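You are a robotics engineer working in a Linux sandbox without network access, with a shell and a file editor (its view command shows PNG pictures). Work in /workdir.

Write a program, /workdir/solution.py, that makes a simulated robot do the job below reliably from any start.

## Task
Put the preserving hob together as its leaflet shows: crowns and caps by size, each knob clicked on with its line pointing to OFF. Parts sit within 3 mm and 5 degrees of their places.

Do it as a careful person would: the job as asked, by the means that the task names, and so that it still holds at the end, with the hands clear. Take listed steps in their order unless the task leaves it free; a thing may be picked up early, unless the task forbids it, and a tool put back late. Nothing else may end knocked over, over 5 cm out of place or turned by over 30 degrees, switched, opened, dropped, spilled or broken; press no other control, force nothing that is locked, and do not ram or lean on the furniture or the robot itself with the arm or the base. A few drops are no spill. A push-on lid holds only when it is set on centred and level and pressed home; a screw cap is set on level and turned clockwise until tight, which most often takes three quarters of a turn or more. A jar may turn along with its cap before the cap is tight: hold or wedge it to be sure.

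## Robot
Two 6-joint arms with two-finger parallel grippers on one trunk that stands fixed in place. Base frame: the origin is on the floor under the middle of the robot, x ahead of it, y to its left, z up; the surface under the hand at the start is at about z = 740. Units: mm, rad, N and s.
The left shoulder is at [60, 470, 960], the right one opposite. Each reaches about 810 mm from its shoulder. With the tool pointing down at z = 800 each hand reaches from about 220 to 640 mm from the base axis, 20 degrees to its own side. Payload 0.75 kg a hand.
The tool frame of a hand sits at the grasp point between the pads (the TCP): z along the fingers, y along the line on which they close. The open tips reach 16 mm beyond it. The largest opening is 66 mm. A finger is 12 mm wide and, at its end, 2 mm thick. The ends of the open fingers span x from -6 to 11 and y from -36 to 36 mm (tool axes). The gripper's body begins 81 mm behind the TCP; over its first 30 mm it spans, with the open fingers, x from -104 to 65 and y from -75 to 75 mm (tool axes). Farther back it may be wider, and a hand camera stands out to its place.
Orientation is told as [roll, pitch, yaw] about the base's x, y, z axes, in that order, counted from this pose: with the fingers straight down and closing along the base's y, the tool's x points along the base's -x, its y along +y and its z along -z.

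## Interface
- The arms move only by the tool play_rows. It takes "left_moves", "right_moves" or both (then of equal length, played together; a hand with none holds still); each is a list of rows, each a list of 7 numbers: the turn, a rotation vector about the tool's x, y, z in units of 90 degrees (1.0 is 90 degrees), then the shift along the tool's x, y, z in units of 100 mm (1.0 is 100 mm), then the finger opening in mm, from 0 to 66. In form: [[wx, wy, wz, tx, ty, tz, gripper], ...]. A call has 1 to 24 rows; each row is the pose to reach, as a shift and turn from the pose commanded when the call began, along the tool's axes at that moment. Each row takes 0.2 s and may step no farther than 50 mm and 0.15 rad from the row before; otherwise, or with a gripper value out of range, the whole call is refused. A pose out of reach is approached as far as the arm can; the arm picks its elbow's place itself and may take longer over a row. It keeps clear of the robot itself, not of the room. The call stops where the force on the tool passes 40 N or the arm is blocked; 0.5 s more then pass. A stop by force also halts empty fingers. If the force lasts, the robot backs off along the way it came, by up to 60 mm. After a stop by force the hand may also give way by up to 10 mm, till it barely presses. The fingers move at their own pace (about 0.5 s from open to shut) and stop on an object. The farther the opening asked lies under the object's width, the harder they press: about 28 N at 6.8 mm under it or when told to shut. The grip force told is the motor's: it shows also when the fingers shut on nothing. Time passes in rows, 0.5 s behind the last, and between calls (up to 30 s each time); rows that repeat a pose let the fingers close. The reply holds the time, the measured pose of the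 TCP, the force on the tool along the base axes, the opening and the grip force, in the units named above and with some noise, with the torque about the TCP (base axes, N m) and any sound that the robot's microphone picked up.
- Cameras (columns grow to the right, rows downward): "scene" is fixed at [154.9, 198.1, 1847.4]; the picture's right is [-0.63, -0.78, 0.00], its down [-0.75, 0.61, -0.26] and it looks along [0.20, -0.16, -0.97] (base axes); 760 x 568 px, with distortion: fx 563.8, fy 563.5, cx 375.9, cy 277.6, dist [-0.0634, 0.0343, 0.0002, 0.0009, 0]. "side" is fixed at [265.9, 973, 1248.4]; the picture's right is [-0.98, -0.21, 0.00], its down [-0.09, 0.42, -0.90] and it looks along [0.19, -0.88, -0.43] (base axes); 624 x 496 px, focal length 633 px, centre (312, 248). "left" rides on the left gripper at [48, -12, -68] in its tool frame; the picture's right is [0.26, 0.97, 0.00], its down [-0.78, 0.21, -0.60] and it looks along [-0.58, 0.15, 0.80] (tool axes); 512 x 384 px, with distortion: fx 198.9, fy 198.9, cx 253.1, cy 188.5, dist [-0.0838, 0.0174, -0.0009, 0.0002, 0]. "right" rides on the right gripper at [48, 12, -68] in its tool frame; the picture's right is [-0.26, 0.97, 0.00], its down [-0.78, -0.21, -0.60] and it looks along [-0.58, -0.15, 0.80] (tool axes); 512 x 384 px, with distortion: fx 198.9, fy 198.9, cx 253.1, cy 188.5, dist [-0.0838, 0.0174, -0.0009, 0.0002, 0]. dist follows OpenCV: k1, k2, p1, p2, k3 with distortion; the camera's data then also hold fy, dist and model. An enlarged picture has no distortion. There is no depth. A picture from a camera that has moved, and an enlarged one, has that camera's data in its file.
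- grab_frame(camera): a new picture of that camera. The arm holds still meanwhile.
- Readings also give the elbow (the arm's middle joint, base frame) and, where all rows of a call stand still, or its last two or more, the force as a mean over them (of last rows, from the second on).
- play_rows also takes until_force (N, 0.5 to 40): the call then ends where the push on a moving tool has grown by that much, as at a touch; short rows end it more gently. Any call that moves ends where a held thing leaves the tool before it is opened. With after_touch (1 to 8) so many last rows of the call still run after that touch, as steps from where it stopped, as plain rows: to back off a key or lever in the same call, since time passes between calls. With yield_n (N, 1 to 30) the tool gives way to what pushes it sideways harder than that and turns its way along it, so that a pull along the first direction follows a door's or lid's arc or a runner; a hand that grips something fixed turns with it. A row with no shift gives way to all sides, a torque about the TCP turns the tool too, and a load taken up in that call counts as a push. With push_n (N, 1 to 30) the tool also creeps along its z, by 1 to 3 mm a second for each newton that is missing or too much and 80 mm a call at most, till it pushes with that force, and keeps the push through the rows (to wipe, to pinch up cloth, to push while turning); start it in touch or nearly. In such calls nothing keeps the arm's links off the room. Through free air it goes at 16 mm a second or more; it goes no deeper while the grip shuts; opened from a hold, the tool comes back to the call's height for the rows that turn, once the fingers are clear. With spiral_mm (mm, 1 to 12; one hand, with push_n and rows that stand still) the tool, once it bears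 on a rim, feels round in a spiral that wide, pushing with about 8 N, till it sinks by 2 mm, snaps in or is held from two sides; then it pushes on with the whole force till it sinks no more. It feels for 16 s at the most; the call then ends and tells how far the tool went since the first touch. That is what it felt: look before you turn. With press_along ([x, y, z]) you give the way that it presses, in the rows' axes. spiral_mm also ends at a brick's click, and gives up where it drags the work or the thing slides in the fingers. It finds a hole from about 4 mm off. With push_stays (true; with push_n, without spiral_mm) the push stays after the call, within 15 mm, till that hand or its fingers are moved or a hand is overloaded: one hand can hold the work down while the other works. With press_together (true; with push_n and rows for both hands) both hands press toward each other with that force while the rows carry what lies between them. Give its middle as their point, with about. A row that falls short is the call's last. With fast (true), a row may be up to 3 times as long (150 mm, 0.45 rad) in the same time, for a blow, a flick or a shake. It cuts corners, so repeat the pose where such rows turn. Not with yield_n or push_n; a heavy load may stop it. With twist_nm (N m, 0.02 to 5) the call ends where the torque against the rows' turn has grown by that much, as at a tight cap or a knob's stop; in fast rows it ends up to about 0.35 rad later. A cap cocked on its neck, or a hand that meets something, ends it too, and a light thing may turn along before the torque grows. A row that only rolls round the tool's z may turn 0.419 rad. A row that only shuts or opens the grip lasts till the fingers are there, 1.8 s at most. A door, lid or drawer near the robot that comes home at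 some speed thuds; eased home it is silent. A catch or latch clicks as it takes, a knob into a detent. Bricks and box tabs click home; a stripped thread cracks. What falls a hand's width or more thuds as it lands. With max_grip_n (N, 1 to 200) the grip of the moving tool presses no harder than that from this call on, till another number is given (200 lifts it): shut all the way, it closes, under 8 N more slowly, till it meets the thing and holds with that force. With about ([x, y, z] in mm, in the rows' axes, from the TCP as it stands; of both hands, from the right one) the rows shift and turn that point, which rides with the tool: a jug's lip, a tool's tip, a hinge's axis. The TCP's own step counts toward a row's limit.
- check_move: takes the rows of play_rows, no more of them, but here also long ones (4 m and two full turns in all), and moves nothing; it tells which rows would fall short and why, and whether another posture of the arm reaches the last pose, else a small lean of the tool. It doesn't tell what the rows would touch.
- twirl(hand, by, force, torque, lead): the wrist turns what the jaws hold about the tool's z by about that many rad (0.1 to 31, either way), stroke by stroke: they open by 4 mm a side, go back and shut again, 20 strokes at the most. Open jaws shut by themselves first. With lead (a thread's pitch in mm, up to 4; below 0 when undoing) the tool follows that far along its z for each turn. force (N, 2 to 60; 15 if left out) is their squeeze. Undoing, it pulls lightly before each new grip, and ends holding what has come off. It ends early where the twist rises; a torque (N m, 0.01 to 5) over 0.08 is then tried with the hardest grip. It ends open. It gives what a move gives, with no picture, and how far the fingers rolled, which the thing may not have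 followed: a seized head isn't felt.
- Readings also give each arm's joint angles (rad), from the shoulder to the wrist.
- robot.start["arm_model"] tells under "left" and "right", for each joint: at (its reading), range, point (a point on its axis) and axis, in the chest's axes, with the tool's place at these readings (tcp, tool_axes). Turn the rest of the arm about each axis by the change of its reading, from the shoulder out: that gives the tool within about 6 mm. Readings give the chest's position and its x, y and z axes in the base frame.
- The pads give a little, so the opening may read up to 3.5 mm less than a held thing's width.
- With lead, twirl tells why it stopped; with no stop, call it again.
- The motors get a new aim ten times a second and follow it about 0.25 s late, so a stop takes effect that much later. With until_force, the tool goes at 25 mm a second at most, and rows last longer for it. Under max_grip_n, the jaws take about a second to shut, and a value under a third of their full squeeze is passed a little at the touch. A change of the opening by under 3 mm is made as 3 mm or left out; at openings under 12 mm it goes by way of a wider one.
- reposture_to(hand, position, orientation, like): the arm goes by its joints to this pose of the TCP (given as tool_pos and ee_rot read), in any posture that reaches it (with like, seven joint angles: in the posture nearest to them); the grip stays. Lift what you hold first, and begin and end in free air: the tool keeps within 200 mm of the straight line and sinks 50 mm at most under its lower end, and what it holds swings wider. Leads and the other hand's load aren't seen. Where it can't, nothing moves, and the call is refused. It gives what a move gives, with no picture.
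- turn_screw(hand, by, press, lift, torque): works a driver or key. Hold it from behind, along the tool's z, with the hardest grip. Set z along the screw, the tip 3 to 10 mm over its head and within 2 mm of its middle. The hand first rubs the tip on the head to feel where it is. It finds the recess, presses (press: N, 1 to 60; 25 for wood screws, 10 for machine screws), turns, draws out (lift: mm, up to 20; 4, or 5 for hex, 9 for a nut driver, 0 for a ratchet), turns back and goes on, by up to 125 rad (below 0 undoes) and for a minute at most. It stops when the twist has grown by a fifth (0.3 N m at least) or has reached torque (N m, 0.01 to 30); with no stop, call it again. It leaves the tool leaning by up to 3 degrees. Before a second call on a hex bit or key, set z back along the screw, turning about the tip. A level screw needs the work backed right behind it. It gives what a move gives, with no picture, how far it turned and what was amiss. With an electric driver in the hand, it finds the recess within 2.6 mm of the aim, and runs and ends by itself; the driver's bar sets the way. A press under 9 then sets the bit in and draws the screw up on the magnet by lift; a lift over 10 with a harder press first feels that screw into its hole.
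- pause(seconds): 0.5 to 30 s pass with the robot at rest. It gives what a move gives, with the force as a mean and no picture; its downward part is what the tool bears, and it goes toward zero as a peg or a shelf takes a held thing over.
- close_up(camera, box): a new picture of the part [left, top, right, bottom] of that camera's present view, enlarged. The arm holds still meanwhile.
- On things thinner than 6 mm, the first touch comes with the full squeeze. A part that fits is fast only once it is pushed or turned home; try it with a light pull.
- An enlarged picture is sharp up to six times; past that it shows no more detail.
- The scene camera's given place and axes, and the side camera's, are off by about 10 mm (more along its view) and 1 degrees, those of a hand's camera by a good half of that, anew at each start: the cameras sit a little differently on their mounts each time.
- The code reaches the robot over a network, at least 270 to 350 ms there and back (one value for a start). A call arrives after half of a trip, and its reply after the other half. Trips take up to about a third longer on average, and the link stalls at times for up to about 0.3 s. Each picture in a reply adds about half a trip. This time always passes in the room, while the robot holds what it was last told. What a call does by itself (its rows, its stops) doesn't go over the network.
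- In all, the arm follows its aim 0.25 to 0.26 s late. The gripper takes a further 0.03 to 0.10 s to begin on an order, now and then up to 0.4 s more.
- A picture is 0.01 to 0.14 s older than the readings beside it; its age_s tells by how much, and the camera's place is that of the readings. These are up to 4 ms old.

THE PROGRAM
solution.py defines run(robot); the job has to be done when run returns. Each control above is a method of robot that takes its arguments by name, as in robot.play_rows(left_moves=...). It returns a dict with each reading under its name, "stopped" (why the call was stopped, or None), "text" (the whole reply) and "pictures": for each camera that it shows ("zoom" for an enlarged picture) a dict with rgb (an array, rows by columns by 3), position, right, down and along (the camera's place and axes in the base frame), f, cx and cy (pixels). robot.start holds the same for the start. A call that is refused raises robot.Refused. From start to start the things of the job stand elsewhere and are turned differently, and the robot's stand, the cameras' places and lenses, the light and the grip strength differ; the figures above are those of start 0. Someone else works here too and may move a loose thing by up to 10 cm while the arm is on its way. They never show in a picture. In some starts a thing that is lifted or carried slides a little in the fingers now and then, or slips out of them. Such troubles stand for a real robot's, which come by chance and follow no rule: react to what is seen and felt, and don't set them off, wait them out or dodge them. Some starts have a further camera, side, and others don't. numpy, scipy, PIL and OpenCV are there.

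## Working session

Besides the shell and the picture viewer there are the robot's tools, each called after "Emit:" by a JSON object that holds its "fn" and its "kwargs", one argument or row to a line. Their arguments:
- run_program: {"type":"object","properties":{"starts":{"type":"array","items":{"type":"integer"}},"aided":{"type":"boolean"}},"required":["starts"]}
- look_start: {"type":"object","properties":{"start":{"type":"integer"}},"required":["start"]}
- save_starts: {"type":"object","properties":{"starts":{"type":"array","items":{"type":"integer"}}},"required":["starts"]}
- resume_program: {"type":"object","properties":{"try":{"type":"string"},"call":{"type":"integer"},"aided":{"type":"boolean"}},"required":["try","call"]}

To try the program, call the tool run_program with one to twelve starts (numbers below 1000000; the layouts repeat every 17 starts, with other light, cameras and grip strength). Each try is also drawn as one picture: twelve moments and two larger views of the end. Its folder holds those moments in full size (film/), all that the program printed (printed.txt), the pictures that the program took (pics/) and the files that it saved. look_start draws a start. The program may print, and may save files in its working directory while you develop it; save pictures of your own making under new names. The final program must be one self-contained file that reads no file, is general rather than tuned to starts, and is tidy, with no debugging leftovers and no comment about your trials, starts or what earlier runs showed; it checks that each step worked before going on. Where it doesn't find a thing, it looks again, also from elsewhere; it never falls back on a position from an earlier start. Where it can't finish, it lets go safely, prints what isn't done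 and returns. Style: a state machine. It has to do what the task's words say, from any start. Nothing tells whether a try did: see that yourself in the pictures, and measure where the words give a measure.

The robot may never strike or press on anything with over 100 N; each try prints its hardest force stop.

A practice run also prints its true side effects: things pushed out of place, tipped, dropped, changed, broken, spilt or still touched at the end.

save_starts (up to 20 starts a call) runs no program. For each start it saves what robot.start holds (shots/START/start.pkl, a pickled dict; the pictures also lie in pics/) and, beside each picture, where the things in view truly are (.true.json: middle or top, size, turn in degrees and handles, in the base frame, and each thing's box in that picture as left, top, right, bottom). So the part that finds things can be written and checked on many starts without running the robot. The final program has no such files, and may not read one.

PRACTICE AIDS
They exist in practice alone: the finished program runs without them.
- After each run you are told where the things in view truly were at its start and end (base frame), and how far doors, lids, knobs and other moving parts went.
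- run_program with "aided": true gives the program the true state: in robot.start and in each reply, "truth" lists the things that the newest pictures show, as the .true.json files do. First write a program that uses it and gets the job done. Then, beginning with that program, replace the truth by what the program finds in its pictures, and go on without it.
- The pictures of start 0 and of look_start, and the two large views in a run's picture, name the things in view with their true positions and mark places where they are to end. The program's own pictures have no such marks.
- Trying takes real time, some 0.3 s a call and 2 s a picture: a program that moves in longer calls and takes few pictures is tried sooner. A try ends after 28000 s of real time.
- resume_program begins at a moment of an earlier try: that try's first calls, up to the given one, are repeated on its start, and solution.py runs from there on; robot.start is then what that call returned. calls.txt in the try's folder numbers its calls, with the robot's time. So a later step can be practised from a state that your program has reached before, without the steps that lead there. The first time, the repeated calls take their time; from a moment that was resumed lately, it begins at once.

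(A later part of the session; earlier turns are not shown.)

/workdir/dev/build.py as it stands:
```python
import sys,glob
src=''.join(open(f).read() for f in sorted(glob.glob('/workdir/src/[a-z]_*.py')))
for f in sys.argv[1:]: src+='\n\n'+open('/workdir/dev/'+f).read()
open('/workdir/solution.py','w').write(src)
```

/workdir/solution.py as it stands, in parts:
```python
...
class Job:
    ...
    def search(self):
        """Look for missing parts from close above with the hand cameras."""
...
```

View /workdir/runs/019_start73/film.png

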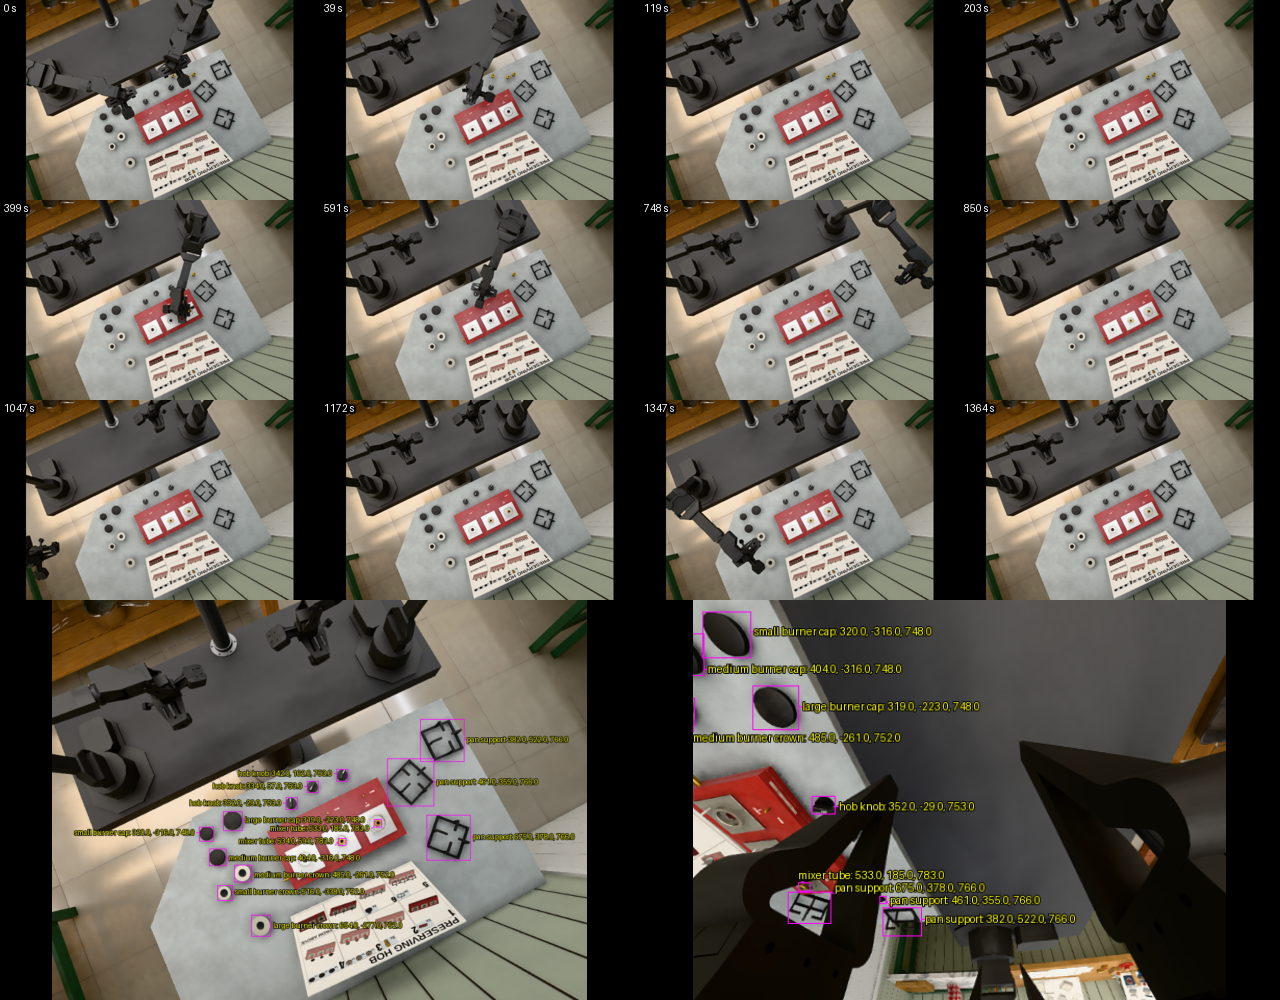

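```bash
cd /workdir/src; cat a_geom.py b_view.py d_arm.py
```

```text
"""Put the preserving hob together: mixer tubes, crowns, caps, pan supports and knobs, in the leaflet's order.

Everything is found by fitting the edges of simple models to the pictures. The scene camera gives the
hob and the loose parts; the hand cameras calibrate the arms against the hob and measure each part
before it is gripped, while it is held and after it is let go. A part that one hand cannot bring to its
seat in one go is set down on the table and gripped anew. The state machine is the class Job, at the end.
"""

from dataclasses import dataclass
from itertools import product

import cv2
import numpy as np
from scipy.spatial import ConvexHull
from scipy.spatial.transform import Rotation


# ---------------------------------------------------------------- poses (4 x 4, mm and rad)

UP = np.array([0., 0., 1.])


def pose(shift=(0, 0, 0), turn=(0, 0, 0)):
    """Pose from a shift and a rotation vector; both may be stacks."""
    shift, turn = np.broadcast_arrays(np.asarray(shift, float), np.asarray(turn, float))
    out = np.tile(np.eye(4), shift.shape[:-1] + (1, 1))
    out[..., :3, :3] = Rotation.from_rotvec(turn.reshape(-1, 3).copy()).as_matrix().reshape(shift.shape + (3,))
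    out[..., :3, 3] = shift
    return out


def spin(axis, angle):
    """Turn about x, y or z (axis 0, 1, 2); the angle may be a stack."""
    angle = np.asarray(angle, float)
    out = np.tile(np.eye(4), angle.shape + (1, 1))
    i, j = (axis + 1) % 3, (axis + 2) % 3
    out[..., i, i] = out[..., j, j] = np.cos(angle)
    out[..., j, i] = np.sin(angle)
    out[..., i, j] = -np.sin(angle)
    return out


def turns(symmetry):
    """So many equal turns about z; a fair number of them for 0."""
    count = symmetry or 24
    return spin(2, np.arange(count) * 2 * np.pi / count)


def inv(T):
    return np.linalg.inv(T)


def carry(T, points):
    """Points of a frame, told in the frame's parent."""
    return np.asarray(points, float) @ np.swapaxes(T[..., :3, :3], -1, -2) + T[..., None, :3, 3]


def twist(T):
    """Shift and rotation vector of a pose, as six numbers."""
    turn = Rotation.from_matrix(T[..., :3, :3].reshape(-1, 3, 3)).as_rotvec()
    return np.concatenate([T[..., :3, 3], turn.reshape(T.shape[:-2] + (3,))], -1)


def wrap(angle, period=2 * np.pi):
    return (angle + period / 2) % period - period / 2


def heading(T):
    return np.arctan2(T[..., 1, 0], T[..., 0, 0])


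def lean(T):
    return np.arccos(np.clip(T[..., 2, 2], -1, 1))


def apart(a, b):
    """The level distance between two poses."""
    return np.linalg.norm(a[..., :2, 3] - b[..., :2, 3], axis=-1)


def corner(a, b, c):
    """The angle between the sides a and b of a triangle."""
    return np.arccos(np.clip((a * a + b * b - c * c) / (2 * a * b), -1, 1))


def unit(v):
    return v / (np.linalg.norm(v, axis=-1, keepdims=True) + 1e-12)


# ---------------------------------------------------------------- shapes made of convex pieces

class Piece:
    """A convex solid of one colour, with points spread along its edges."""

    def __init__(self, corners, colour, spacing=2., decal=False, creases=False):
        self.corners = np.asarray(corners, float)
        self.colour, self.decal, self.creases = colour, decal, creases
        hull = ConvexHull(self.corners)
        faces = hull.equations
        self.planes = np.unique(faces.round(5), axis=0)
        self.middle = self.corners.mean(0)
        self.radius = np.linalg.norm(self.corners - self.middle, axis=1).max()
        rows = []
        for i, k in np.ndindex(hull.neighbors.shape):
            j = hull.neighbors[i, k]
            if j > i and faces[i, :3] @ faces[j, :3] < .9999:
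                a, b = self.corners[np.delete(hull.simplices[i], k)]
                length = np.linalg.norm(b - a)
                count = max(1, round(length / spacing)) if length > .3 else 0
                rows += [[a + (b - a) * (n + .5) / count, (b - a) / length, faces[i, :3], faces[j, :3]]
                         for n in range(count)]
        self.edges = np.array(rows)

    def meets(self, eye, points, margin=0., reach=np.inf):
        """Which rays from the eye through the points enter the piece within reach times their length."""
        rays = points - eye
        hit = np.linalg.norm(np.cross(unit(rays), self.middle - eye), axis=1) < self.radius + 2 * max(margin, 0)
        if hit.any():
            rate = rays[hit] @ self.planes[:, :3].T
            at = (margin - self.planes @ np.append(eye, 1)) / np.where(abs(rate) < 1e-9, 1e-9, rate)
            enter, leave = np.where(rate < 0, at, 0).max(1), np.where(rate >= 0, at, np.inf).min(1)
            hit[hit] = (enter < leave) & (enter < np.broadcast_to(reach, hit.shape)[hit])
        return hit


def lathe(profile, x=0., y=0., sides=48):
    """Corners of a turned body from its (radius, height) profile."""
    a = np.arange(sides) * 2 * np.pi / sides
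    return np.vstack([np.c_[x + r * np.cos(a), y + r * np.sin(a), np.full(sides, z)] for r, z in profile])


def block(xs, ys, zs):
    return np.array([(x, y, z) for x in xs for y in ys for z in zs], float)


def hides(eye, points, dark, things):
    """Which of the points have one of the (shape, pose) things before them, or are dark with a black one behind."""
    hidden = np.zeros(len(points), bool)
    for shape, T in things:
        back = inv(T)
        own_eye, own_points = carry(back, [eye])[0], carry(back, points)
        for piece in shape:
            if not piece.decal:
                hidden |= piece.meets(own_eye, own_points, 1., np.where(dark & (piece.colour == 'black'), np.inf, 1.))
    return hidden


# ---------------------------------------------------------------- pictures and edge fitting

def camera_pose(picture):
    u, _, v = np.linalg.svd(np.array([picture['right'], picture['down'], picture['along']], float).T)
    T = pose(picture['position'])
    T[:3, :3] = u @ v
    return T


def likeness(rgb, colour):
    """A value that rises by about 1 from the usual background to the named colour."""
    r, g, b = rgb[..., 0], rgb[..., 1], rgb[..., 2]
    if colour == 'black':
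        return -.7 * np.log(rgb.max(-1) + 25)
    if colour == 'white':
        return .7 * np.log(rgb.min(-1) + 40)
    if colour == 'brass':
        return 3 * (g - b) / (r + g + b + 30)
    if colour == 'grey':                                 # brightness and hue: a step of either sign counts
        return 2 * np.log(g + 25) + 3j * np.log((r + 40) / (b + 40))
    redness = 2 * (r - g) / (r + g + 30)
    return redness if colour == 'red' else -redness


class View:
    """A picture with the pose that its camera is believed to have."""

    def __init__(self, picture, T, blockers=()):
        self.rgb = np.asarray(picture['rgb'], np.float32)
        self.size = np.array(self.rgb.shape[1::-1])
        self.focal = np.array([picture['f'], picture.get('fy', picture['f'])])
        self.centre = np.array([picture['cx'], picture['cy']]) - .5
        self.matrix = np.array([[self.focal[0], 0, self.centre[0]], [0, self.focal[1], self.centre[1]], [0, 0, 1]])
        self.dist = np.array(picture.get('dist', np.zeros(5)), float)
        self.picture, self.T, self.blockers = picture, T, list(blockers)

    def local(self, points):
        return (points - self.T[:3, 3]) @ self.T[:3, :3]

    def project(self, points):
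        q = self.local(points)
        depth = np.maximum(q[..., 2], 1e-3)
        x, y = q[..., 0] / depth, q[..., 1] / depth
        if self.dist.any():
            k1, k2, p1, p2, k3 = self.dist
            r = np.minimum(x * x + y * y, 6)
            gain = 1 + r * (k1 + r * (k2 + r * k3))
            x, y = (x * gain + 2 * p1 * x * y + p2 * (r + 2 * x * x),
                    y * gain + 2 * p2 * x * y + p1 * (r + 2 * y * y))
        return np.stack([x, y], -1) * self.focal + self.centre

    def shows(self, points, border=5):
        px = self.project(points)
        return ((px > border) & (px < self.size - 1 - border)).all(-1) & (self.local(points)[..., 2] > 15)

    def on_plane(self, px, z):
        """Where the rays through these pixels meet the level plane at height z."""
        flat = cv2.undistortPoints(np.array(px, float).reshape(-1, 1, 2), self.matrix, self.dist).reshape(-1, 2)
        rays = np.c_[flat, np.ones(len(flat))] @ self.T[:3, :3].T
        return self.T[:3, 3] + rays * ((z - self.T[2, 3]) / rays[:, 2:])

    def sample(self, px):
        px = np.asarray(px, np.float32)
        return cv2.remap(self.rgb, px[..., 0], px[..., 1], cv2.INTER_LINEAR, borderMode=cv2.BORDER_REPLICATE)

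    def scale(self, points):
        """Pixels per millimetre at the points."""
        return self.focal[0] / np.maximum(self.local(points)[..., 2], 15)


def outline(view, shape, T, blockers=()):
    """Visible edge points of a shape: places in its frame, outward normals in the picture, colours."""
    eye = carry(inv(T), [view.T[:3, 3]])[0]
    found, colours = [], []
    for piece in shape:
        point, _, n1, n2 = piece.edges.transpose(1, 0, 2)
        front1, front2 = ((eye - point) * n1).sum(1) > 0, ((eye - point) * n2).sum(1) > 0
        edges = piece.edges[(front1 != front2) | (piece.creases & front1 & front2 & ((n1 * n2).sum(1) < .3))]
        grazed = piece.decal and abs(unit(eye - piece.middle)[2]) < .25
        edges = edges[view.shows(carry(T, edges[:, 0]))] if piece.colour and not grazed else edges[:0]
        for other in shape:
            if other is not piece and not other.decal and len(edges):
                reach = np.inf if other.colour == piece.colour and not piece.decal else .999
                edges = edges[~other.meets(eye, edges[:, 0], -.02, reach)]
        found.append(edges)
        colours += [piece.colour] * len(edges)
    edges, colours = np.vstack(found), np.array(colours, str)
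    clear = ~hides(view.T[:3, 3], carry(T, edges[:, 0]), colours == 'black', view.blockers + list(blockers))
    point, along, n1, n2 = edges[clear].transpose(1, 0, 2)
    px = view.project(carry(T, point))
    tangent = unit(view.project(carry(T, point + .1 * along)) - px)
    normal = np.c_[-tangent[:, 1], tangent[:, 0]]
    outward = view.project(carry(T, point + .1 * unit(n1 + n2))) - px
    return point, normal * np.where((normal * outward).sum(1) < 0, -1, 1)[:, None], colours[clear]


def edge_strength(view, px, normal, colours, reach):
    """How much of an edge of each point's colour lies at the offsets -reach .. reach px along its normal."""
    steps = np.arange(-reach - 2, reach + 3.)
    side = np.c_[-normal[:, 1], normal[:, 0]]
    rgb = sum(view.sample((px + k * side)[:, None] + steps[:, None] * normal[:, None]) for k in (-1.5, 0, 1.5)) / 3
    strength = np.zeros((len(px), 2 * reach + 1))
    for colour in np.unique(colours):
        f = likeness(rgb[colours == colour], colour)
        drop = (f[:, :-4] + f[:, 1:-3] - f[:, 3:-1] - f[:, 4:]) / 2
        strength[colours == colour] = abs(drop) if colour == 'grey' else drop
    return strength, rgb[:, 2:-2]


def match_edges(view, shape, T, span, blockers=()):
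    """For each visible edge point the best edge in the picture within span mm, and whether there is one."""
    point, normal, colours = outline(view, shape, T, blockers)
    if not len(point):
        return point, normal, np.zeros((0, 2)), np.zeros(0, bool)
    px = view.project(carry(T, point))
    limit = np.clip(span * view.scale(carry(T, point)), 2.5, 80)
    reach = int(limit.max()) + 4
    strength, rgb = edge_strength(view, px, normal, colours, reach)
    offsets = np.arange(-reach, reach + 1)
    peak = (strength >= np.roll(strength, 1, 1)) & (strength >= np.roll(strength, -1, 1))
    near = offsets / limit[:, None]
    merit = np.where(peak & (abs(near) <= 1), np.tanh(2 * strength) * np.exp(-.7 * near ** 2), -1)
    best = np.clip(merit.argmax(1), 3, 2 * reach - 3)
    rows = np.arange(len(best))
    found = (merit[rows, best] > 0) & (strength[rows, best] > .12)
    window = rgb[rows[:, None], best[:, None] + np.arange(-3, 4)]
    change = window[:, -1] - window[:, 0]
    part = ((window - window[:, :1]) * change[:, None]).sum(2) / ((change ** 2).sum(1, keepdims=True) + 1e-6)
    shift = offsets[best] + np.clip(3.5 - part.clip(0, 1).sum(1), -1.5, 1.5)
    return point, normal, px + normal * shift[:, None], found


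class Fit:
    """The pose of a shape that best explains the edges in some views.

    The spread gives the standard deviation of the first guess along and about the axes of the
    pivot frame. `info` is the information of the pictures alone in that frame, and `share` the
    part of the expected edge points that were found in their place."""

    def __init__(self, views, shape, guess, spread, spans, pivot=None, blockers=(), begin=None):
        pivot = guess if pivot is None else pivot
        place = lambda x: pivot @ pose(x[..., :3], x[..., 3:]) @ inv(pivot) @ guess
        prior = np.diag(1 / np.maximum(spread, 1e-6) ** 2)
        x = np.zeros(6) if begin is None else twist(inv(pivot) @ begin @ inv(guess) @ pivot)
        nudge = np.vstack([np.zeros(6), np.eye(6) * 1e-5])
        for span in spans:
            matches = [(view, *match_edges(view, shape, place(x), span, blockers)) for view in views]
            soft = np.concatenate([np.maximum(span / 4 * view.scale(carry(place(x), point)), .6)
                                   for view, point, *_ in matches])
            found = np.concatenate([m[4] for m in matches])
            for _ in range(4):
                poses = place(x + nudge)
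                miss = np.hstack([((view.project(carry(poses, point)) - px) * normal).sum(-1)
                                  for view, point, normal, px, _ in matches])
                slope = (miss[1:] - miss[0]) / 1e-5
                weight = found / (1 + (miss[0] / soft) ** 2) ** 2 / (2 * soft) ** 2
                self.info = slope * weight @ slope.T
                x = x - np.linalg.solve(self.info + prior, slope * weight @ miss[0] + prior @ x)
        self.T, self.x, self.matches = place(x), x, matches
        self.good = found & (abs(miss[0]) < 2 * soft)
        self.count = int(self.good.sum())
        self.share = self.count / max(len(found), 20)
        self.points = np.vstack([m[1] for m in matches])[self.good]

    def merit(self):
        """How much of the picture the fit explains, and how fully; points that crowd together count once."""
        cells = np.vstack([view.project(carry(self.T, point)) // 3 for view, point, *_ in self.matches])
        return len(np.unique(cells[self.good], axis=0)) ** 3 / max(len(np.unique(cells, axis=0)), 20) ** 2

    def evidence(self):
        return self.count - .5 * (len(self.good) - self.count)


# ---------------------------------------------------------------- arm kinematics and calibration

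SHOULDERS = {'left': np.array([60., 470., 960.]), 'right': np.array([60., -470., 960.])}
UPPER_ARM, FOREARM, WRIST = 305.9, 299.5, 199.7
DOWN = np.diag([-1., 1., -1., 1.])                       # the tool with zero roll, pitch and yaw
FLANGE = pose((WRIST, 0, 0)) @ spin(1, np.pi / 2)


def forward(q):
    """Tool pose from the shoulder for the joint angles (waist, shoulder, elbow, roll, pitch, roll)."""
    q = np.moveaxis(q, -1, 0)
    return (spin(2, q[0]) @ spin(1, q[1]) @ pose((UPPER_ARM, 0, 0)) @ spin(1, q[2]) @ pose((FOREARM, 0, 0))
            @ spin(0, q[3]) @ spin(1, q[4]) @ spin(0, q[5]) @ FLANGE)


def backward(T):
    """Elbow-up joint angles for a tool pose from the shoulder; out of reach the elbow angle is zero."""
    wrist = T @ inv(FLANGE)
    x, y, z = np.moveaxis(wrist[..., :3, 3], -1, 0)
    waist = np.arctan2(y, x)
    elbow = np.pi - corner(UPPER_ARM, FOREARM, np.sqrt(x * x + y * y + z * z))
    shoulder = -np.arctan2(z, np.hypot(x, y)) - np.arctan2(FOREARM * np.sin(elbow), UPPER_ARM + FOREARM * np.cos(elbow))
    m = spin(1, -shoulder - elbow) @ spin(2, -waist) @ wrist
    return np.stack([waist, shoulder, elbow, np.arctan2(m[..., 1, 0], -m[..., 2, 0]),
                     np.arccos(np.clip(m[..., 0, 0], -1, 1)), np.arctan2(m[..., 0, 1], m[..., 0, 2])], -1)


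class Calibration:
    """How the hand's true pose follows from the joint angles that the motors tell.

    The unknowns are the shoulder's pose, a slack at the hand, and for each joint an offset and a
    gain, with a sag under gravity at the shoulder and elbow."""

    SPREAD = np.r_[[15] * 2, 8, [.01] * 2, .025, [1.5] * 3, [.01] * 3, [.03] * 3, [.04] * 3, [.015] * 6, [.03] * 2]
    TYPICAL = np.array([0, -.8, 1.1, 0, 1.2, 0])

    def __init__(self, side):
        self.shoulder = pose(SHOULDERS[side])
        self.values = np.zeros(len(self.SPREAD))
        self.sightings = []

    def joint_error(self, q, v):
        error = v[12:18] + v[18:24] * (q - self.TYPICAL)
        error[..., 1] += v[24] * (np.cos(q[..., 1]) - np.cos(self.TYPICAL[1]))
        error[..., 2] += v[25] * (np.cos(q[..., 1] + q[..., 2]) - 1)
        return error

    def ends(self, v):
        return self.shoulder @ pose(v[:3], v[3:6]), TIPS @ pose(v[6:9], v[9:12])

    def hand(self, q, v=None):
        v = self.values if v is None else v
        base, tips = self.ends(v)
        return base @ forward(q + self.joint_error(q, v)) @ tips

    def joints(self, hand):
        base, tips = self.ends(self.values)
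        q = true = backward(inv(base) @ hand @ inv(tips))
        for _ in range(3):
            q = true - self.joint_error(q, self.values)
        q[..., 2] *= true[..., 2] > 0
        return q

    def learn(self, q, hand, info):
        """Take in that the hand was seen at a pose, with that information in its own frame."""
        slop = np.diag(np.r_[[.5] * 3, [.003] * 3] ** 2)
        cover = np.linalg.inv(info + np.diag(np.r_[[1e-4] * 3, [1.] * 3])) + slop
        self.sightings.append((q, inv(hand), np.linalg.cholesky(np.linalg.inv(cover)).T))
        qs, backs, roots = map(np.array, zip(*self.sightings))
        misses = lambda v: (roots @ twist(backs @ self.hand(qs, v))[..., None])[..., 0]
        for _ in range(3):
            miss = misses(self.values)
            weight = np.repeat(1 / np.sqrt(1 + (miss ** 2).sum(1) / 30), 6)
            slope = np.array([(misses(self.values + step) - miss).ravel() * 1e3 * weight
                              for step in np.diag(self.SPREAD) * 1e-3])
            self.values -= self.SPREAD * np.linalg.solve(
                slope @ slope.T + np.eye(len(slope)), slope @ (miss.ravel() * weight) + self.values / self.SPREAD)


def fit_mount(pictures, side, opening):
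    """The hand camera's pose on the hand, from the fingers in its pictures, and how well they fit."""
    views, shape = [View(picture, MOUNTS[side]) for picture in pictures], finger_shape(opening)
    spread = np.r_[[7] * 3, [.01] * 3]
    fits = [Fit(views, shape, np.eye(4), spread, (12, 8, 4, 2, 1, .6), MOUNTS[side],
                begin=pose(MOUNTS[side][:3, :3] @ (dx, dy, 0)))
            for dx, dy in ((0, 0), (9, 0), (-9, 0), (0, 9), (0, -9))]
    best = max(fits, key=lambda fit: fit.count)
    return inv(best.T) @ MOUNTS[side], best.share
```

```bash
cd /workdir/src; cat e_scene.py h_look.py
```

```text
# ---------------------------------------------------------------- the scene camera

WORK_AREA = np.array([(215., -580.), (860., 670.)])      # corners of the part of the table that is searched
MAP_SCALE = 1.4                                          # pixels per mm of the view from straight above


def zoom_box(picture, centre, factor):
    """The box about a pixel that enlarges the picture by a factor."""
    size = np.array(picture['rgb'].shape[1::-1])
    half = size / factor / 2
    centre = np.clip(centre, half, size - half)
    return [int(v) for v in np.r_[centre - half, centre + half].round()]


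def level(T, z):
    """The pose set upright at a height."""
    return pose((*T[:2, 3], z), (0, 0, heading(T)))


def rough_hob(view):
    """The poses of red patches of the hob's size."""
    red = cv2.morphologyEx((likeness(view.rgb, 'red') > .45).astype(np.uint8), cv2.MORPH_OPEN, np.ones((3, 3)))
    found = []
    for contour in cv2.findContours(red, cv2.RETR_EXTERNAL, cv2.CHAIN_APPROX_NONE)[0]:
        if len(contour) > 100:
            rim = view.on_plane(contour[:, 0], TABLE + .7 * DECK)[:, :2]
            centre, size, angle = cv2.minAreaRect(rim.astype(np.float32))
            misfit = abs(min(size) - 205) + abs(max(size) - 395)
            if misfit < 90 and (WORK_AREA[0] < centre).all() and (centre < WORK_AREA[1]).all():
                found.append(pose((*centre, TABLE), wrap(np.radians(angle + 90 * (size[0] > size[1])), np.pi) * UP))
    return found


def from_above(views):
    """Join enlarged views of one camera into a picture that looks straight down on the work area."""
    eye = views[0].T[:3, 3]
    T = pose(eye)
    T[:3, :3] = [[0, -1, 0], [-1, 0, 0], [0, 0, -1]]
    width, height = ((WORK_AREA[1] - WORK_AREA[0])[::-1] * MAP_SCALE).astype(int)
    cy, cx = (WORK_AREA[1] - eye[:2]) * MAP_SCALE + .5
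    rgb = np.full((height, width, 3), 128)
    top = View({'rgb': rgb, 'f': MAP_SCALE * (eye[2] - TABLE), 'cx': cx, 'cy': cy}, T, views[0].blockers)
    for view in views:
        warp = top.matrix @ T[:3, :3].T @ view.T[:3, :3] @ inv(view.matrix) @ [[1, 0, 2], [0, 1, 2], [0, 0, 1]]
        cv2.warpPerspective(view.rgb[2:-2, 2:-2], warp, (width, height), top.rgb, borderMode=cv2.BORDER_TRANSPARENT)
    return top


def table_front(top, hob):
    """How far in front of the hob's middle the table ends."""
    xs = -np.arange(140., 400.)
    points = carry(hob, block(xs, np.arange(-200., 200., 4.), (0,))).reshape(len(xs), -1, 3)
    rgb = np.log(top.sample(top.project(points)) + 10)
    step = np.median(np.linalg.norm(rgb[3:] - rgb[:-3], axis=2), axis=1)
    ends = (step > .3) | ~top.shows(points[3:]).all(1)
    return -xs[ends.argmax() if ends.any() else -1]


def find_leaflet(top, hob):
    """The pose of the leaflet's foot, behind the hob."""
    fits = [Fit([top], LEAFLET, hob @ pose((x, y, 0), (0, 0, yaw)), np.r_[40, 40, 0, 0, 0, .15], (40, 25, 12, 6, 3))
            for x in (150, 200) for y in (-100, -50, 0, 50, 100) for yaw in (-.13, .13)]
    return max(fits, key=lambda fit: fit.count).T


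def flat_marks(kind):
    """Edges that look the same from anywhere above: their colour, height, and points and normals for each turn."""
    a = np.arange(24) * np.pi / 12
    ring = np.c_[np.cos(a), np.sin(a)]
    if kind is SUPPORT:
        side = np.array([(x, y, nx, 0) for x, nx in ((55.5, 1), (47.3, -1)) for y in (-40, -27, -14, 14, 27, 40)])
        turns = np.arange(20) * np.pi / 40
        frames = [spin(2, turn + np.arange(4) * np.pi / 2)[:, :2, :2].transpose(0, 2, 1) for turn in turns]
        return 'black', 4, [(t, np.vstack(side[:, :2] @ f), np.vstack(side[:, 2:] @ f)) for t, f in zip(turns, frames)]
    if kind in CROWNS:
        return 'grey', 25, [(0, np.vstack([ring * kind.radius, ring * 12]), np.vstack([ring, ring]))]
    return ('brass', 34, [(0, ring * 10.5, ring)]) if kind is TUBE else ('black', 9, [(0, ring * kind.radius, ring)])


def slopes(rgb, colour):
    """The gradient of the likeness to a colour, cut off at length 1."""
    gy, gx = np.gradient(likeness(cv2.GaussianBlur(rgb, (0, 0), .7), colour))
    return np.array([gx, gy]) / (np.hypot(abs(gx), abs(gy)) + (.12 if colour == 'black' else .05))


def shrunk(view, factor):
    return cv2.resize(view.rgb, None, fx=1 / factor, fy=1 / factor, interpolation=cv2.INTER_AREA)


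def candidates(top, kind, count):
    """The most likely poses of a kind of part that stands on the table."""
    colour, height, hypotheses = flat_marks(kind)
    small = shrunk(top, 2)
    gx, gy = np.pad(slopes(small, colour), ((0, 0), (70, 70), (70, 70)))
    scale = top.scale((TABLE + height) * UP) / 2
    scores = np.zeros((len(hypotheses), *small.shape[:2]), np.float32)
    for score, (_, points, normals) in zip(scores, hypotheses):
        for (row, column), (nx, ny) in zip((70 - points * scale).round().astype(int), normals):
            window = np.s_[row:row + small.shape[0], column:column + small.shape[1]]
            drop = gy[window] * np.float32(nx) + gx[window] * np.float32(ny)
            score += abs(drop) if colour == 'grey' else drop
    best = scores.max(0) / len(hypotheses[0][1])
    rows, columns = np.nonzero((best >= cv2.dilate(best, np.ones((11, 11)))) & (best > .22))
    order = np.argsort(-best[rows, columns])[:count]
    return [pose((*top.on_plane((2 * column + .5, 2 * row + .5), TABLE + height)[0, :2], TABLE),
                 (0, 0, hypotheses[scores[:, row, column].argmax()][0]))
            for row, column in zip(rows[order], columns[order])]


def knob_turn(view, T, count):
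    """Of so many turns of the knob's pose, the one whose line lies on the brightest stripe of its top."""
    turned = T @ turns(count)
    stripe = block((6, 8, 10, 12, 14), (0,), (KNOB.height,))
    return turned[view.sample(view.project(carry(turned, stripe))).min(2).mean(1).argmax()]


def looks_right(view, kind, T):
    """Whether the picture has the colours that a loose part of this kind would give it."""
    def ring(radius, z):
        return view.sample(view.project(carry(T, lathe([(radius, z)], sides=16)))[None])[0]

    def light(radius, z):
        return np.median(ring(radius, z).max(1))

    def brass(radius, z):
        return np.median(likeness(ring(radius, z), 'brass'))

    around = np.percentile(ring(kind.radius + 14, 9).max(1), 70)
    if kind is TUBE:
        return brass(7.5, 43) > brass(25, 43) + .1 and light(2.5, 43) < .7 * light(7.5, 43)
    if kind in CROWNS:
        return light(6, 25) < .8 * light(17, 25) and light(17, 25) > .55 * around
    return kind is SUPPORT or light(.75 * kind.radius, 13.5) < .68 * around


def fit_standing(view, kind, guess, things):
    """Fit a part that stands level near the guess; shadows may have led the guess astray by some millimetres."""
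    spread = np.r_[4, 4, 0, 0, 0, .1 * bool(kind.symmetry)]

    def fit(T):
        if kind is KNOB:
            T = knob_turn(view, Fit([view], kind.shape[:1], T, spread * (1, 1, 1, 1, 1, 0), (4, 2)).T, 72)
        return Fit([view], kind.shape, T, spread, (5 if kind is TUBE else 3, 2, 2), blockers=things)

    first = fit(guess)
    others = pose(lathe([(4.5, 0)], sides=6)) @ guess if .2 < first.share < .85 else []
    return max([first, *map(fit, others)], key=Fit.evidence)


def standing_parts(top, world):
    """Parts of the missing kinds that stand on the table, the surest first."""
    found = []
    for kind in world.missing():
        for guess in candidates(top, kind, 12):
            if not (world.over_hob(guess, min(kind.radius, 55) - 7) or world.behind_leaflet(guess)):
                fit = fit_standing(top, kind, guess, [(HOB, world.hob)])
                if fit.share > kind.least_share and looks_right(top, kind, fit.T):
                    found.append((fit.share, Part(kind, fit.T)))
    return [part for _, part in sorted(found, key=lambda entry: -entry[0])]


def stands_there(top, part, world):
    """Whether the picture shows the part as it is believed to stand."""
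    fit = fit_standing(top, part.kind, part.T, world.blockers(part.T, part))
    turned = abs(heading(inv(part.T) @ fit.T))
    return fit.share > part.kind.least_share and apart(fit.T, part.T) < 3 and turned < .09


def attitudes(kind):
    """The ways in which a part may have come to lie, flat or propped up."""
    leans, twists, step = (0, 20, 45, 68, 90, 112, 135, 160, 180), [0], 12
    if kind is SUPPORT:
        leans, twists, step = (0, 12, 24, 36), range(0, 90, 10), 20
    if kind is KNOB:
        leans, twists, step = (0, 20, 90, 132, 180), range(0, 360, 20), 20
    return [spin(2, np.radians(way)) @ spin(1, np.radians(angle)) @ spin(2, np.radians(turn))
            for angle in leans for turn in twists
            for way in (range(0, 360, 40 if angle in (12, 20, 160) else step) if angle % 180 else [0])]


def propped(kind, T):
    """Whether a part could not lie like this by itself."""
    return all(abs(np.degrees(lean(T)) - rest) > 8 for rest in (0, 90, 180, 132)[:3 + (kind is KNOB)])


def rough_fits(view, kind, middle, reach, floors, things):
    """For each attitude and floor, the score and pose of the best place near a point, and a pivot at its middle."""
    px, factor = view.project(middle), max(1., 1.5 * view.scale(middle))
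    small = shrunk(view, factor)
    unexplained = np.ones(small.shape[:2], np.uint8)
    for shape, T in things:
        for at in view.project(carry(T, outline(view, shape, T)[0])) / factor:
            cv2.circle(unexplained, at.astype(int), 2, 0, -1)
    slope = {piece.colour: slopes(small, piece.colour) * unexplained for piece in kind.shape if piece.colour}
    steps = np.arange(-reach, reach + 1, 1.5)
    shifts = block(steps, steps, (0,)) @ view.T[:3, :3].T
    for z, T in product(floors, attitudes(kind)):
        points = carry(T, np.vstack([piece.corners for piece in kind.shape]))
        centre = (points.max(0) + points.min(0)) / 2
        height = z + centre[2] - points[:, 2].min()
        place = view.on_plane(px, height)[0]
        T = pose(place - centre) @ T
        point, normal, colours = outline(view, kind.shape, T)
        moved = view.project(place + shifts) - px
        score = np.zeros(len(shifts))
        some = slice(None, None, len(point) // 50 + 1)
        for at, (nx, ny), colour in zip(view.project(carry(T, point[some])), normal[some], colours[some]):
            column, row = np.clip((at + moved + .5) / factor, 0, np.array(small.shape[1::-1]) - 1).astype(int).T
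            drop = -nx * slope[colour][0, row, column] - ny * slope[colour][1, row, column]
            score += abs(drop) if colour == 'grey' else drop
        shift = view.on_plane(px + moved[score.argmax()], height)[0] - place
        yield score.max() / max(len(point[some]), 20), pose(shift) @ T, pose(place + shift)


def find_fallen(view, kind, middle, reach, world, without=None):
    """The best fit of a part that lies in any way within `reach` mm of a point, as the view has it."""
    things, floors = world.blockers(pose(middle), without), world.floors(middle, kind.radius / 2, without)
    spans, fits = (4, 2.5, 1.5, 1.5), []
    for _, T, pivot in sorted(rough_fits(view, kind, middle, reach, floors, things), key=lambda guess: -guess[0])[:40]:
        rocking = .15 if kind is KNOB or propped(kind, T) else .02
        fit = Fit([view], kind.shape, T, np.r_[5, 5, .7, rocking, rocking, .2], spans, pivot, things)
        credit = 1 if not propped(kind, T) else .7 if world.touches(kind, fit.T, without) else .25
        fits.append((credit * fit.merit(), fit))
    _, best = max(fits, key=lambda entry: entry[0])
    free = Fit([view], kind.shape, best.T, np.r_[[5] * 3, [.15] * 3], spans, blockers=things)
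    possible = world.touches(kind, best.T, without) and bottom_of(kind, free.T) > TABLE - 4
    return free if possible and free.merit() > 1.4 * best.merit() else best


def changes(top, before):
    """The pixels that differ between two views from above."""
    now, then = (np.log(cv2.GaussianBlur(view.rgb, (0, 0), 2) + 20) for view in (top, before))
    return abs(now - then - np.median(now - then, axis=(0, 1))).max(2) > .15


def fallen_parts(top, traces, world):
    """Parts of the missing kinds that lie where the picture has changed and shows edges, the surest first."""
    edges = np.hypot(*np.gradient(np.log(cv2.GaussianBlur(top.rgb, (0, 0), 1).sum(2) + 60))) > .03
    marks = (edges & traces).astype(np.float32)
    cv2.fillConvexPoly(marks, cv2.convexHull(top.project(carry(world.leaflet, LEAFLET[0].corners)).astype(np.int32)), 0)
    near = cv2.dilate(marks, np.ones((13, 13)))
    found = []
    for kind in world.missing():
        size = max(kind.radius, 18) * MAP_SCALE
        density = cv2.GaussianBlur(marks, (0, 0), .8 * size)
        for _ in range(5):
            _, peak, _, px = cv2.minMaxLoc(density)
            if peak < .04:
                break
            cv2.circle(density, px, int(1.5 * size) + 20, 0, -1)
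            high, low = (top.on_plane(px, TABLE + z)[0] for z in (DECK + 20, 10))
            fit = find_fallen(top, kind, high if world.over_hob(pose(high)) else low, 20 + kind.radius / 3, world)
            column, row = np.clip(top.project(carry(fit.T, fit.points)), 0, top.size - 1).astype(int).T
            if fit.share > .35 and near[row, column].mean() > .6:
                found.append((fit.merit(), Part(kind, fit.T)))
    return [part for _, part in sorted(found, key=lambda entry: -entry[0])]


class SceneCamera:
    """The fixed camera, set right against the hob."""

    def __init__(self, robot):
        self.robot = robot
        self.T = camera_pose(robot.start['pictures']['scene'])

    def whole(self):
        self.frame = self.robot.grab_frame(camera='scene')['pictures']['scene']
        return View(self.frame, self.T)

    def enlarged(self, px, factor):
        reply = self.robot.close_up(camera='scene', box=zoom_box(self.frame, px, factor))
        return View(reply['pictures']['zoom'], self.T)

    def near(self, point, factor):
        return self.enlarged(View(self.frame, self.T).project(np.asarray(point)), factor)

    def calibrate(self, hints):
        """Find the hob, by its colour or near a hint, and correct the camera's pose by it. None if it is not seen."""
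        whole, spread = self.whole(), np.r_[25, 25, 35, [.025] * 3]
        guesses = rough_hob(whole) + [T for hint in hints for T in pose(block(*[(-30, 0, 30)] * 2, (0,))) @ hint]
        if not guesses:
            return None
        fit, guess = max(((Fit([whole], HOB, T, spread, (25, 15, 8, 4, 2), self.T), T) for T in guesses),
                         key=lambda entry: entry[0].count)
        views = [self.near(point, 4) for point in carry(fit.T, [(0, -110, DECK), (0, 110, DECK)])]
        fit = Fit(views, HOB, guess, spread, (5, 3, 1.5, .8, .5), self.T, begin=fit.T)
        if fit.share < .5:
            return None
        hob = level(fit.T, TABLE)
        self.T = hob @ inv(fit.T) @ self.T
        return hob

    def overview(self):
        """A sharp picture of the work area from straight above."""
        whole = self.whole()
        xs, ys = (np.linspace(low + 20, high - 60, 25) for low, high in WORK_AREA.T)
        px = whole.project(block(xs, ys, (TABLE,)))
        px = px[((px > 0) & (px < whole.size)).all(1)]
        step = whole.size / 3 - 8
        cells = np.unique(((px - px.min(0)) // step), axis=0)
        return from_above([self.enlarged(px.min(0) + (cell + .5) * step, 3) for cell in cells])


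# ---------------------------------------------------------------- what the hand cameras see

SIGHTS = [((-130, 200, 150), -50, 10), ((-60, 330, 150), -90, 0), ((20, 230, 140), -130, 0),
          ((-20, 110, 130), -40, 30), ((-130, 60, 130), 0, 15), ((-150, -20, 130), 40, 0)]


def sight_poses(side, hob):
    """Hand poses, high over the table, from which the camera sees the hob from several sides."""
    s = np.sign(SHOULDERS[side][1])
    return [hob @ hand_pose((x, s * y, z), s * np.radians(yaw), np.radians(tilt)) for (x, y, z), yaw, tilt in SIGHTS]


def lookout_poses(side):
    """Hand poses from which the camera sees most of the table from high above."""
    s = np.sign(SHOULDERS[side][1])
    return [hand_pose((340, s * y, TABLE + 280), 0, 0) for y in (260, 150, 40)]


def search_poses(side):
    """Hand poses from which the camera sees the arm's half of the table from close above."""
    shoulder = SHOULDERS[side]
    bearings = np.sign(shoulder[1]) * np.radians([15, -20, -55])
    return [hand_pose((*(shoulder[:2] + radius * np.array([np.cos(bearing), np.sin(bearing)])), TABLE + 200),
                      bearing, np.radians(tilt))
            for radius, tilt, way in ((330, -12, 1), (500, 0, -1)) for bearing in bearings[::way]]


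def calibrate_arm(arm, views, hob):
    """Set the camera's mount and the arm's calibration from views of the hob. True if enough of them fit."""
    arm.mount, share = fit_mount([view.picture for view in views], arm.side, arm.width())
    rough = Calibration(arm.side)
    arm.calibration = rough
    for old in views:
        view = arm.view(old.picture, old.q)
        shifts = [(0, 0), (30, 0), (-30, 0), (0, 30), (0, -30)][:1 if len(rough.sightings) > 2 else 5]
        fit = max((Fit([view], HOB, hob, np.r_[[15] * 3, [.06] * 3], (30, 20, 10, 5, 2.5, 1.2), view.hand,
                       begin=pose((x, y, 0)) @ hob) for x, y in shifts), key=lambda fit: fit.count)
        if fit.count > 60 and fit.share > .55:
            rough.learn(view.q, hob @ inv(fit.T) @ view.hand, fit.info)
    fine = Calibration(arm.side)
    for old in views:
        view = arm.view(old.picture, old.q)
        fit = Fit([view], HOB, hob, np.r_[[4] * 3, [.02] * 3], (6, 3, 1.5, 1), view.hand)
        if fit.count > 60 and fit.share > .55:
            fine.learn(view.q, hob @ inv(fit.T) @ view.hand, fit.info)
    arm.calibration = fine
    return share > .5 and len(fine.sightings) >= 4


def extent(kind):
    """Corners of a box round a part."""
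    r = 55 if kind is SUPPORT else kind.radius + 6
    return block((-r, r), (-r, r), (0, kind.height))


def turned_like(kind, T, other):
    """The pose T of a part, told with that one of its equal turns which is nearest to another pose."""
    m = inv(T) @ other
    angle = np.arctan2(m[1, 0] - m[0, 1], m[0, 0] + m[1, 1])
    return T @ spin(2, angle - (wrap(angle, 2 * np.pi / kind.symmetry) if kind.symmetry else 0))


def alike(a, b):
    """Whether two poses of a part are so close that one plan does for both."""
    change = twist(inv(a) @ b)
    return np.linalg.norm(change[:3]) < 10 and np.linalg.norm(change[3:]) < .15


def see_part(arm, world, part, guess, doubt, tilt):
    """Fit a part that is within about `doubt` mm and `tilt` rad of the guess, or else lies in any way near it.

    Gives the fit and the views."""
    kind, things, whole = part.kind, world.blockers(guess, part), arm.look()
    spread = np.r_[doubt, doubt, doubt / 2, tilt, tilt, .1 * bool(kind.symmetry)]
    fit = Fit([whole], kind.shape, guess, spread, (2 * doubt, doubt, 2, 1), blockers=things)
    close = arm.look_closer(whole, carry(fit.T, extent(kind)))
    fit = Fit([close], kind.shape, guess, spread, (2, 1, .6), blockers=things, begin=fit.T)
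    if fit.share < .65:
        found = find_fallen(whole, kind, carry(guess, [kind.height / 2 * UP])[0], 30, world, part).T
        found = turned_like(kind, found, guess)
        if not alike(found, guess):
            guess, spread = found, np.r_[3, 3, 3, .1, .1, .1 * bool(kind.symmetry)]
        closer = arm.look_closer(whole, carry(found, extent(kind)))
        other = Fit([closer], kind.shape, guess, spread, (3, 2, 1, .6), blockers=things, begin=found)
        if other.share > fit.share + .1:
            fit, close = other, closer
    if kind.waist and (lean(fit.T) > 1 or kind in world.upset - {TUBE}):
        turned_over = fit.T @ pose(2 * kind.waist * UP, (np.pi, 0, 0))
        other = Fit([close], kind.shape, turned_over, spread, (2, 1, .6) if kind is TUBE else (1, .6), blockers=things)
        fit = other if other.evidence() > fit.evidence() + 4 else fit
    if kind is KNOB and lean(fit.T) < 1:
        fit.T = knob_turn(close, fit.T, 2)
    return fit, [whole, close]


def see_held(arm, kind, held, things):
    """Fit a part that may have slid or pivoted from the pose `held` in the hand. Gives the fit and the views."""
    def best(view, begins, spans):
        return max((Fit([view], kind.shape, view.hand @ held, np.r_[3, 1, 6, .04, .2, .04], spans, view.hand, things,
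                        view.hand @ begin) for begin in begins), key=Fit.evidence)

    whole = arm.look()
    slid = [pose(z * UP) @ held for z in (0, 4, 8)]
    rough = best(whole, [*slid, *spin(1, [.15, -.15]) @ held], (6, 4, 2, 1))
    if rough.share < .6:
        rough = max(rough, best(whole, spin(1, [.35, -.35, .6, -.6, .9, -.9]) @ held, (6, 4, 2, 1)), key=Fit.merit)
    close = arm.look_closer(whole, carry(rough.T, extent(kind)))
    moved = best(close, [inv(whole.hand) @ rough.T, *slid], (3, 1.5, 1, .6))
    still = best(close, [held], (1.3, .8, .6))
    return moved if moved.evidence() > 1.15 * still.evidence() + 3 else still, [whole, close]


def see_hob(arm, views, hob, things):
    """Where the hob is for this arm in its present posture; the arm's calibration learns from it."""
    view = views[-1]
    fit = Fit(views, HOB, hob, np.r_[[2.5] * 3, [.01] * 3], (5, 2.5, 1.2, .7), view.hand, things)
    if fit.count < 40 or fit.share < .4:
        return None
    arm.calibration.learn(view.q, hob @ inv(fit.T) @ view.hand, fit.info)
    return arm.calibration.hand(view.q) @ inv(view.hand) @ fit.T
```

```bash
cd /workdir/dev; python3 build.py; cd ..; awk 'length>120{print FILENAME": "FNR}' solution.py; python3 - <<'E'
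import ast,re,collections
s=open('/workdir/solution.py').read(); t=ast.parse(s)
uses=collections.Counter()
for n in ast.walk(t):
    if isinstance(n,ast.Name) and isinstance(n.ctx,ast.Load): uses[n.id]+=1
    if isinstance(n,ast.Attribute) and isinstance(n.ctx,ast.Load): uses[n.attr]+=1
for n in ast.walk(t):
    if isinstance(n,(ast.FunctionDef,ast.ClassDef)) and not uses[n.name] and not n.name.startswith('__'): print('unused def',n.name)
    if isinstance(n,ast.Attribute) and isinstance(n.ctx,ast.Store) and not uses[n.attr]: print('unused attr',n.attr,n.lineno)
    if isinstance(n,ast.Name) and isinstance(n.ctx,ast.Store) and not uses[n.id] and n.id!='_': print('unused name',n.id,n.lineno)
for f in ast.walk(t):
    if isinstance(f,ast.FunctionDef):
        loads={n.id for n in ast.walk(f) if isinstance(n,ast.Name) and isinstance(n.ctx,ast.Load)}
        st={n.id for n in ast.walk(f) if isinstance(n,ast.Name) and isinstance(n.ctx,ast.Store)}|{a.arg for a in f.args.args}
        u=st-loads-{'_','self'}
        if u: print('unused local',f.name,u)
print([l for l in s.split('\n') if re.search(r'print\(|open\(|truth|trial|start \d|debug',l)])
E
md5sum solution.py; wc solution.py
```

```text
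unused local candidates {'score'}
["            print('The arms could not be taken clear.')", "                print(f'Not done: {count} x {kind.name} not in place.')"]
1a322725cec69bd8898136928b1475b8  solution.py
 1927 12059 94345 solution.py
```

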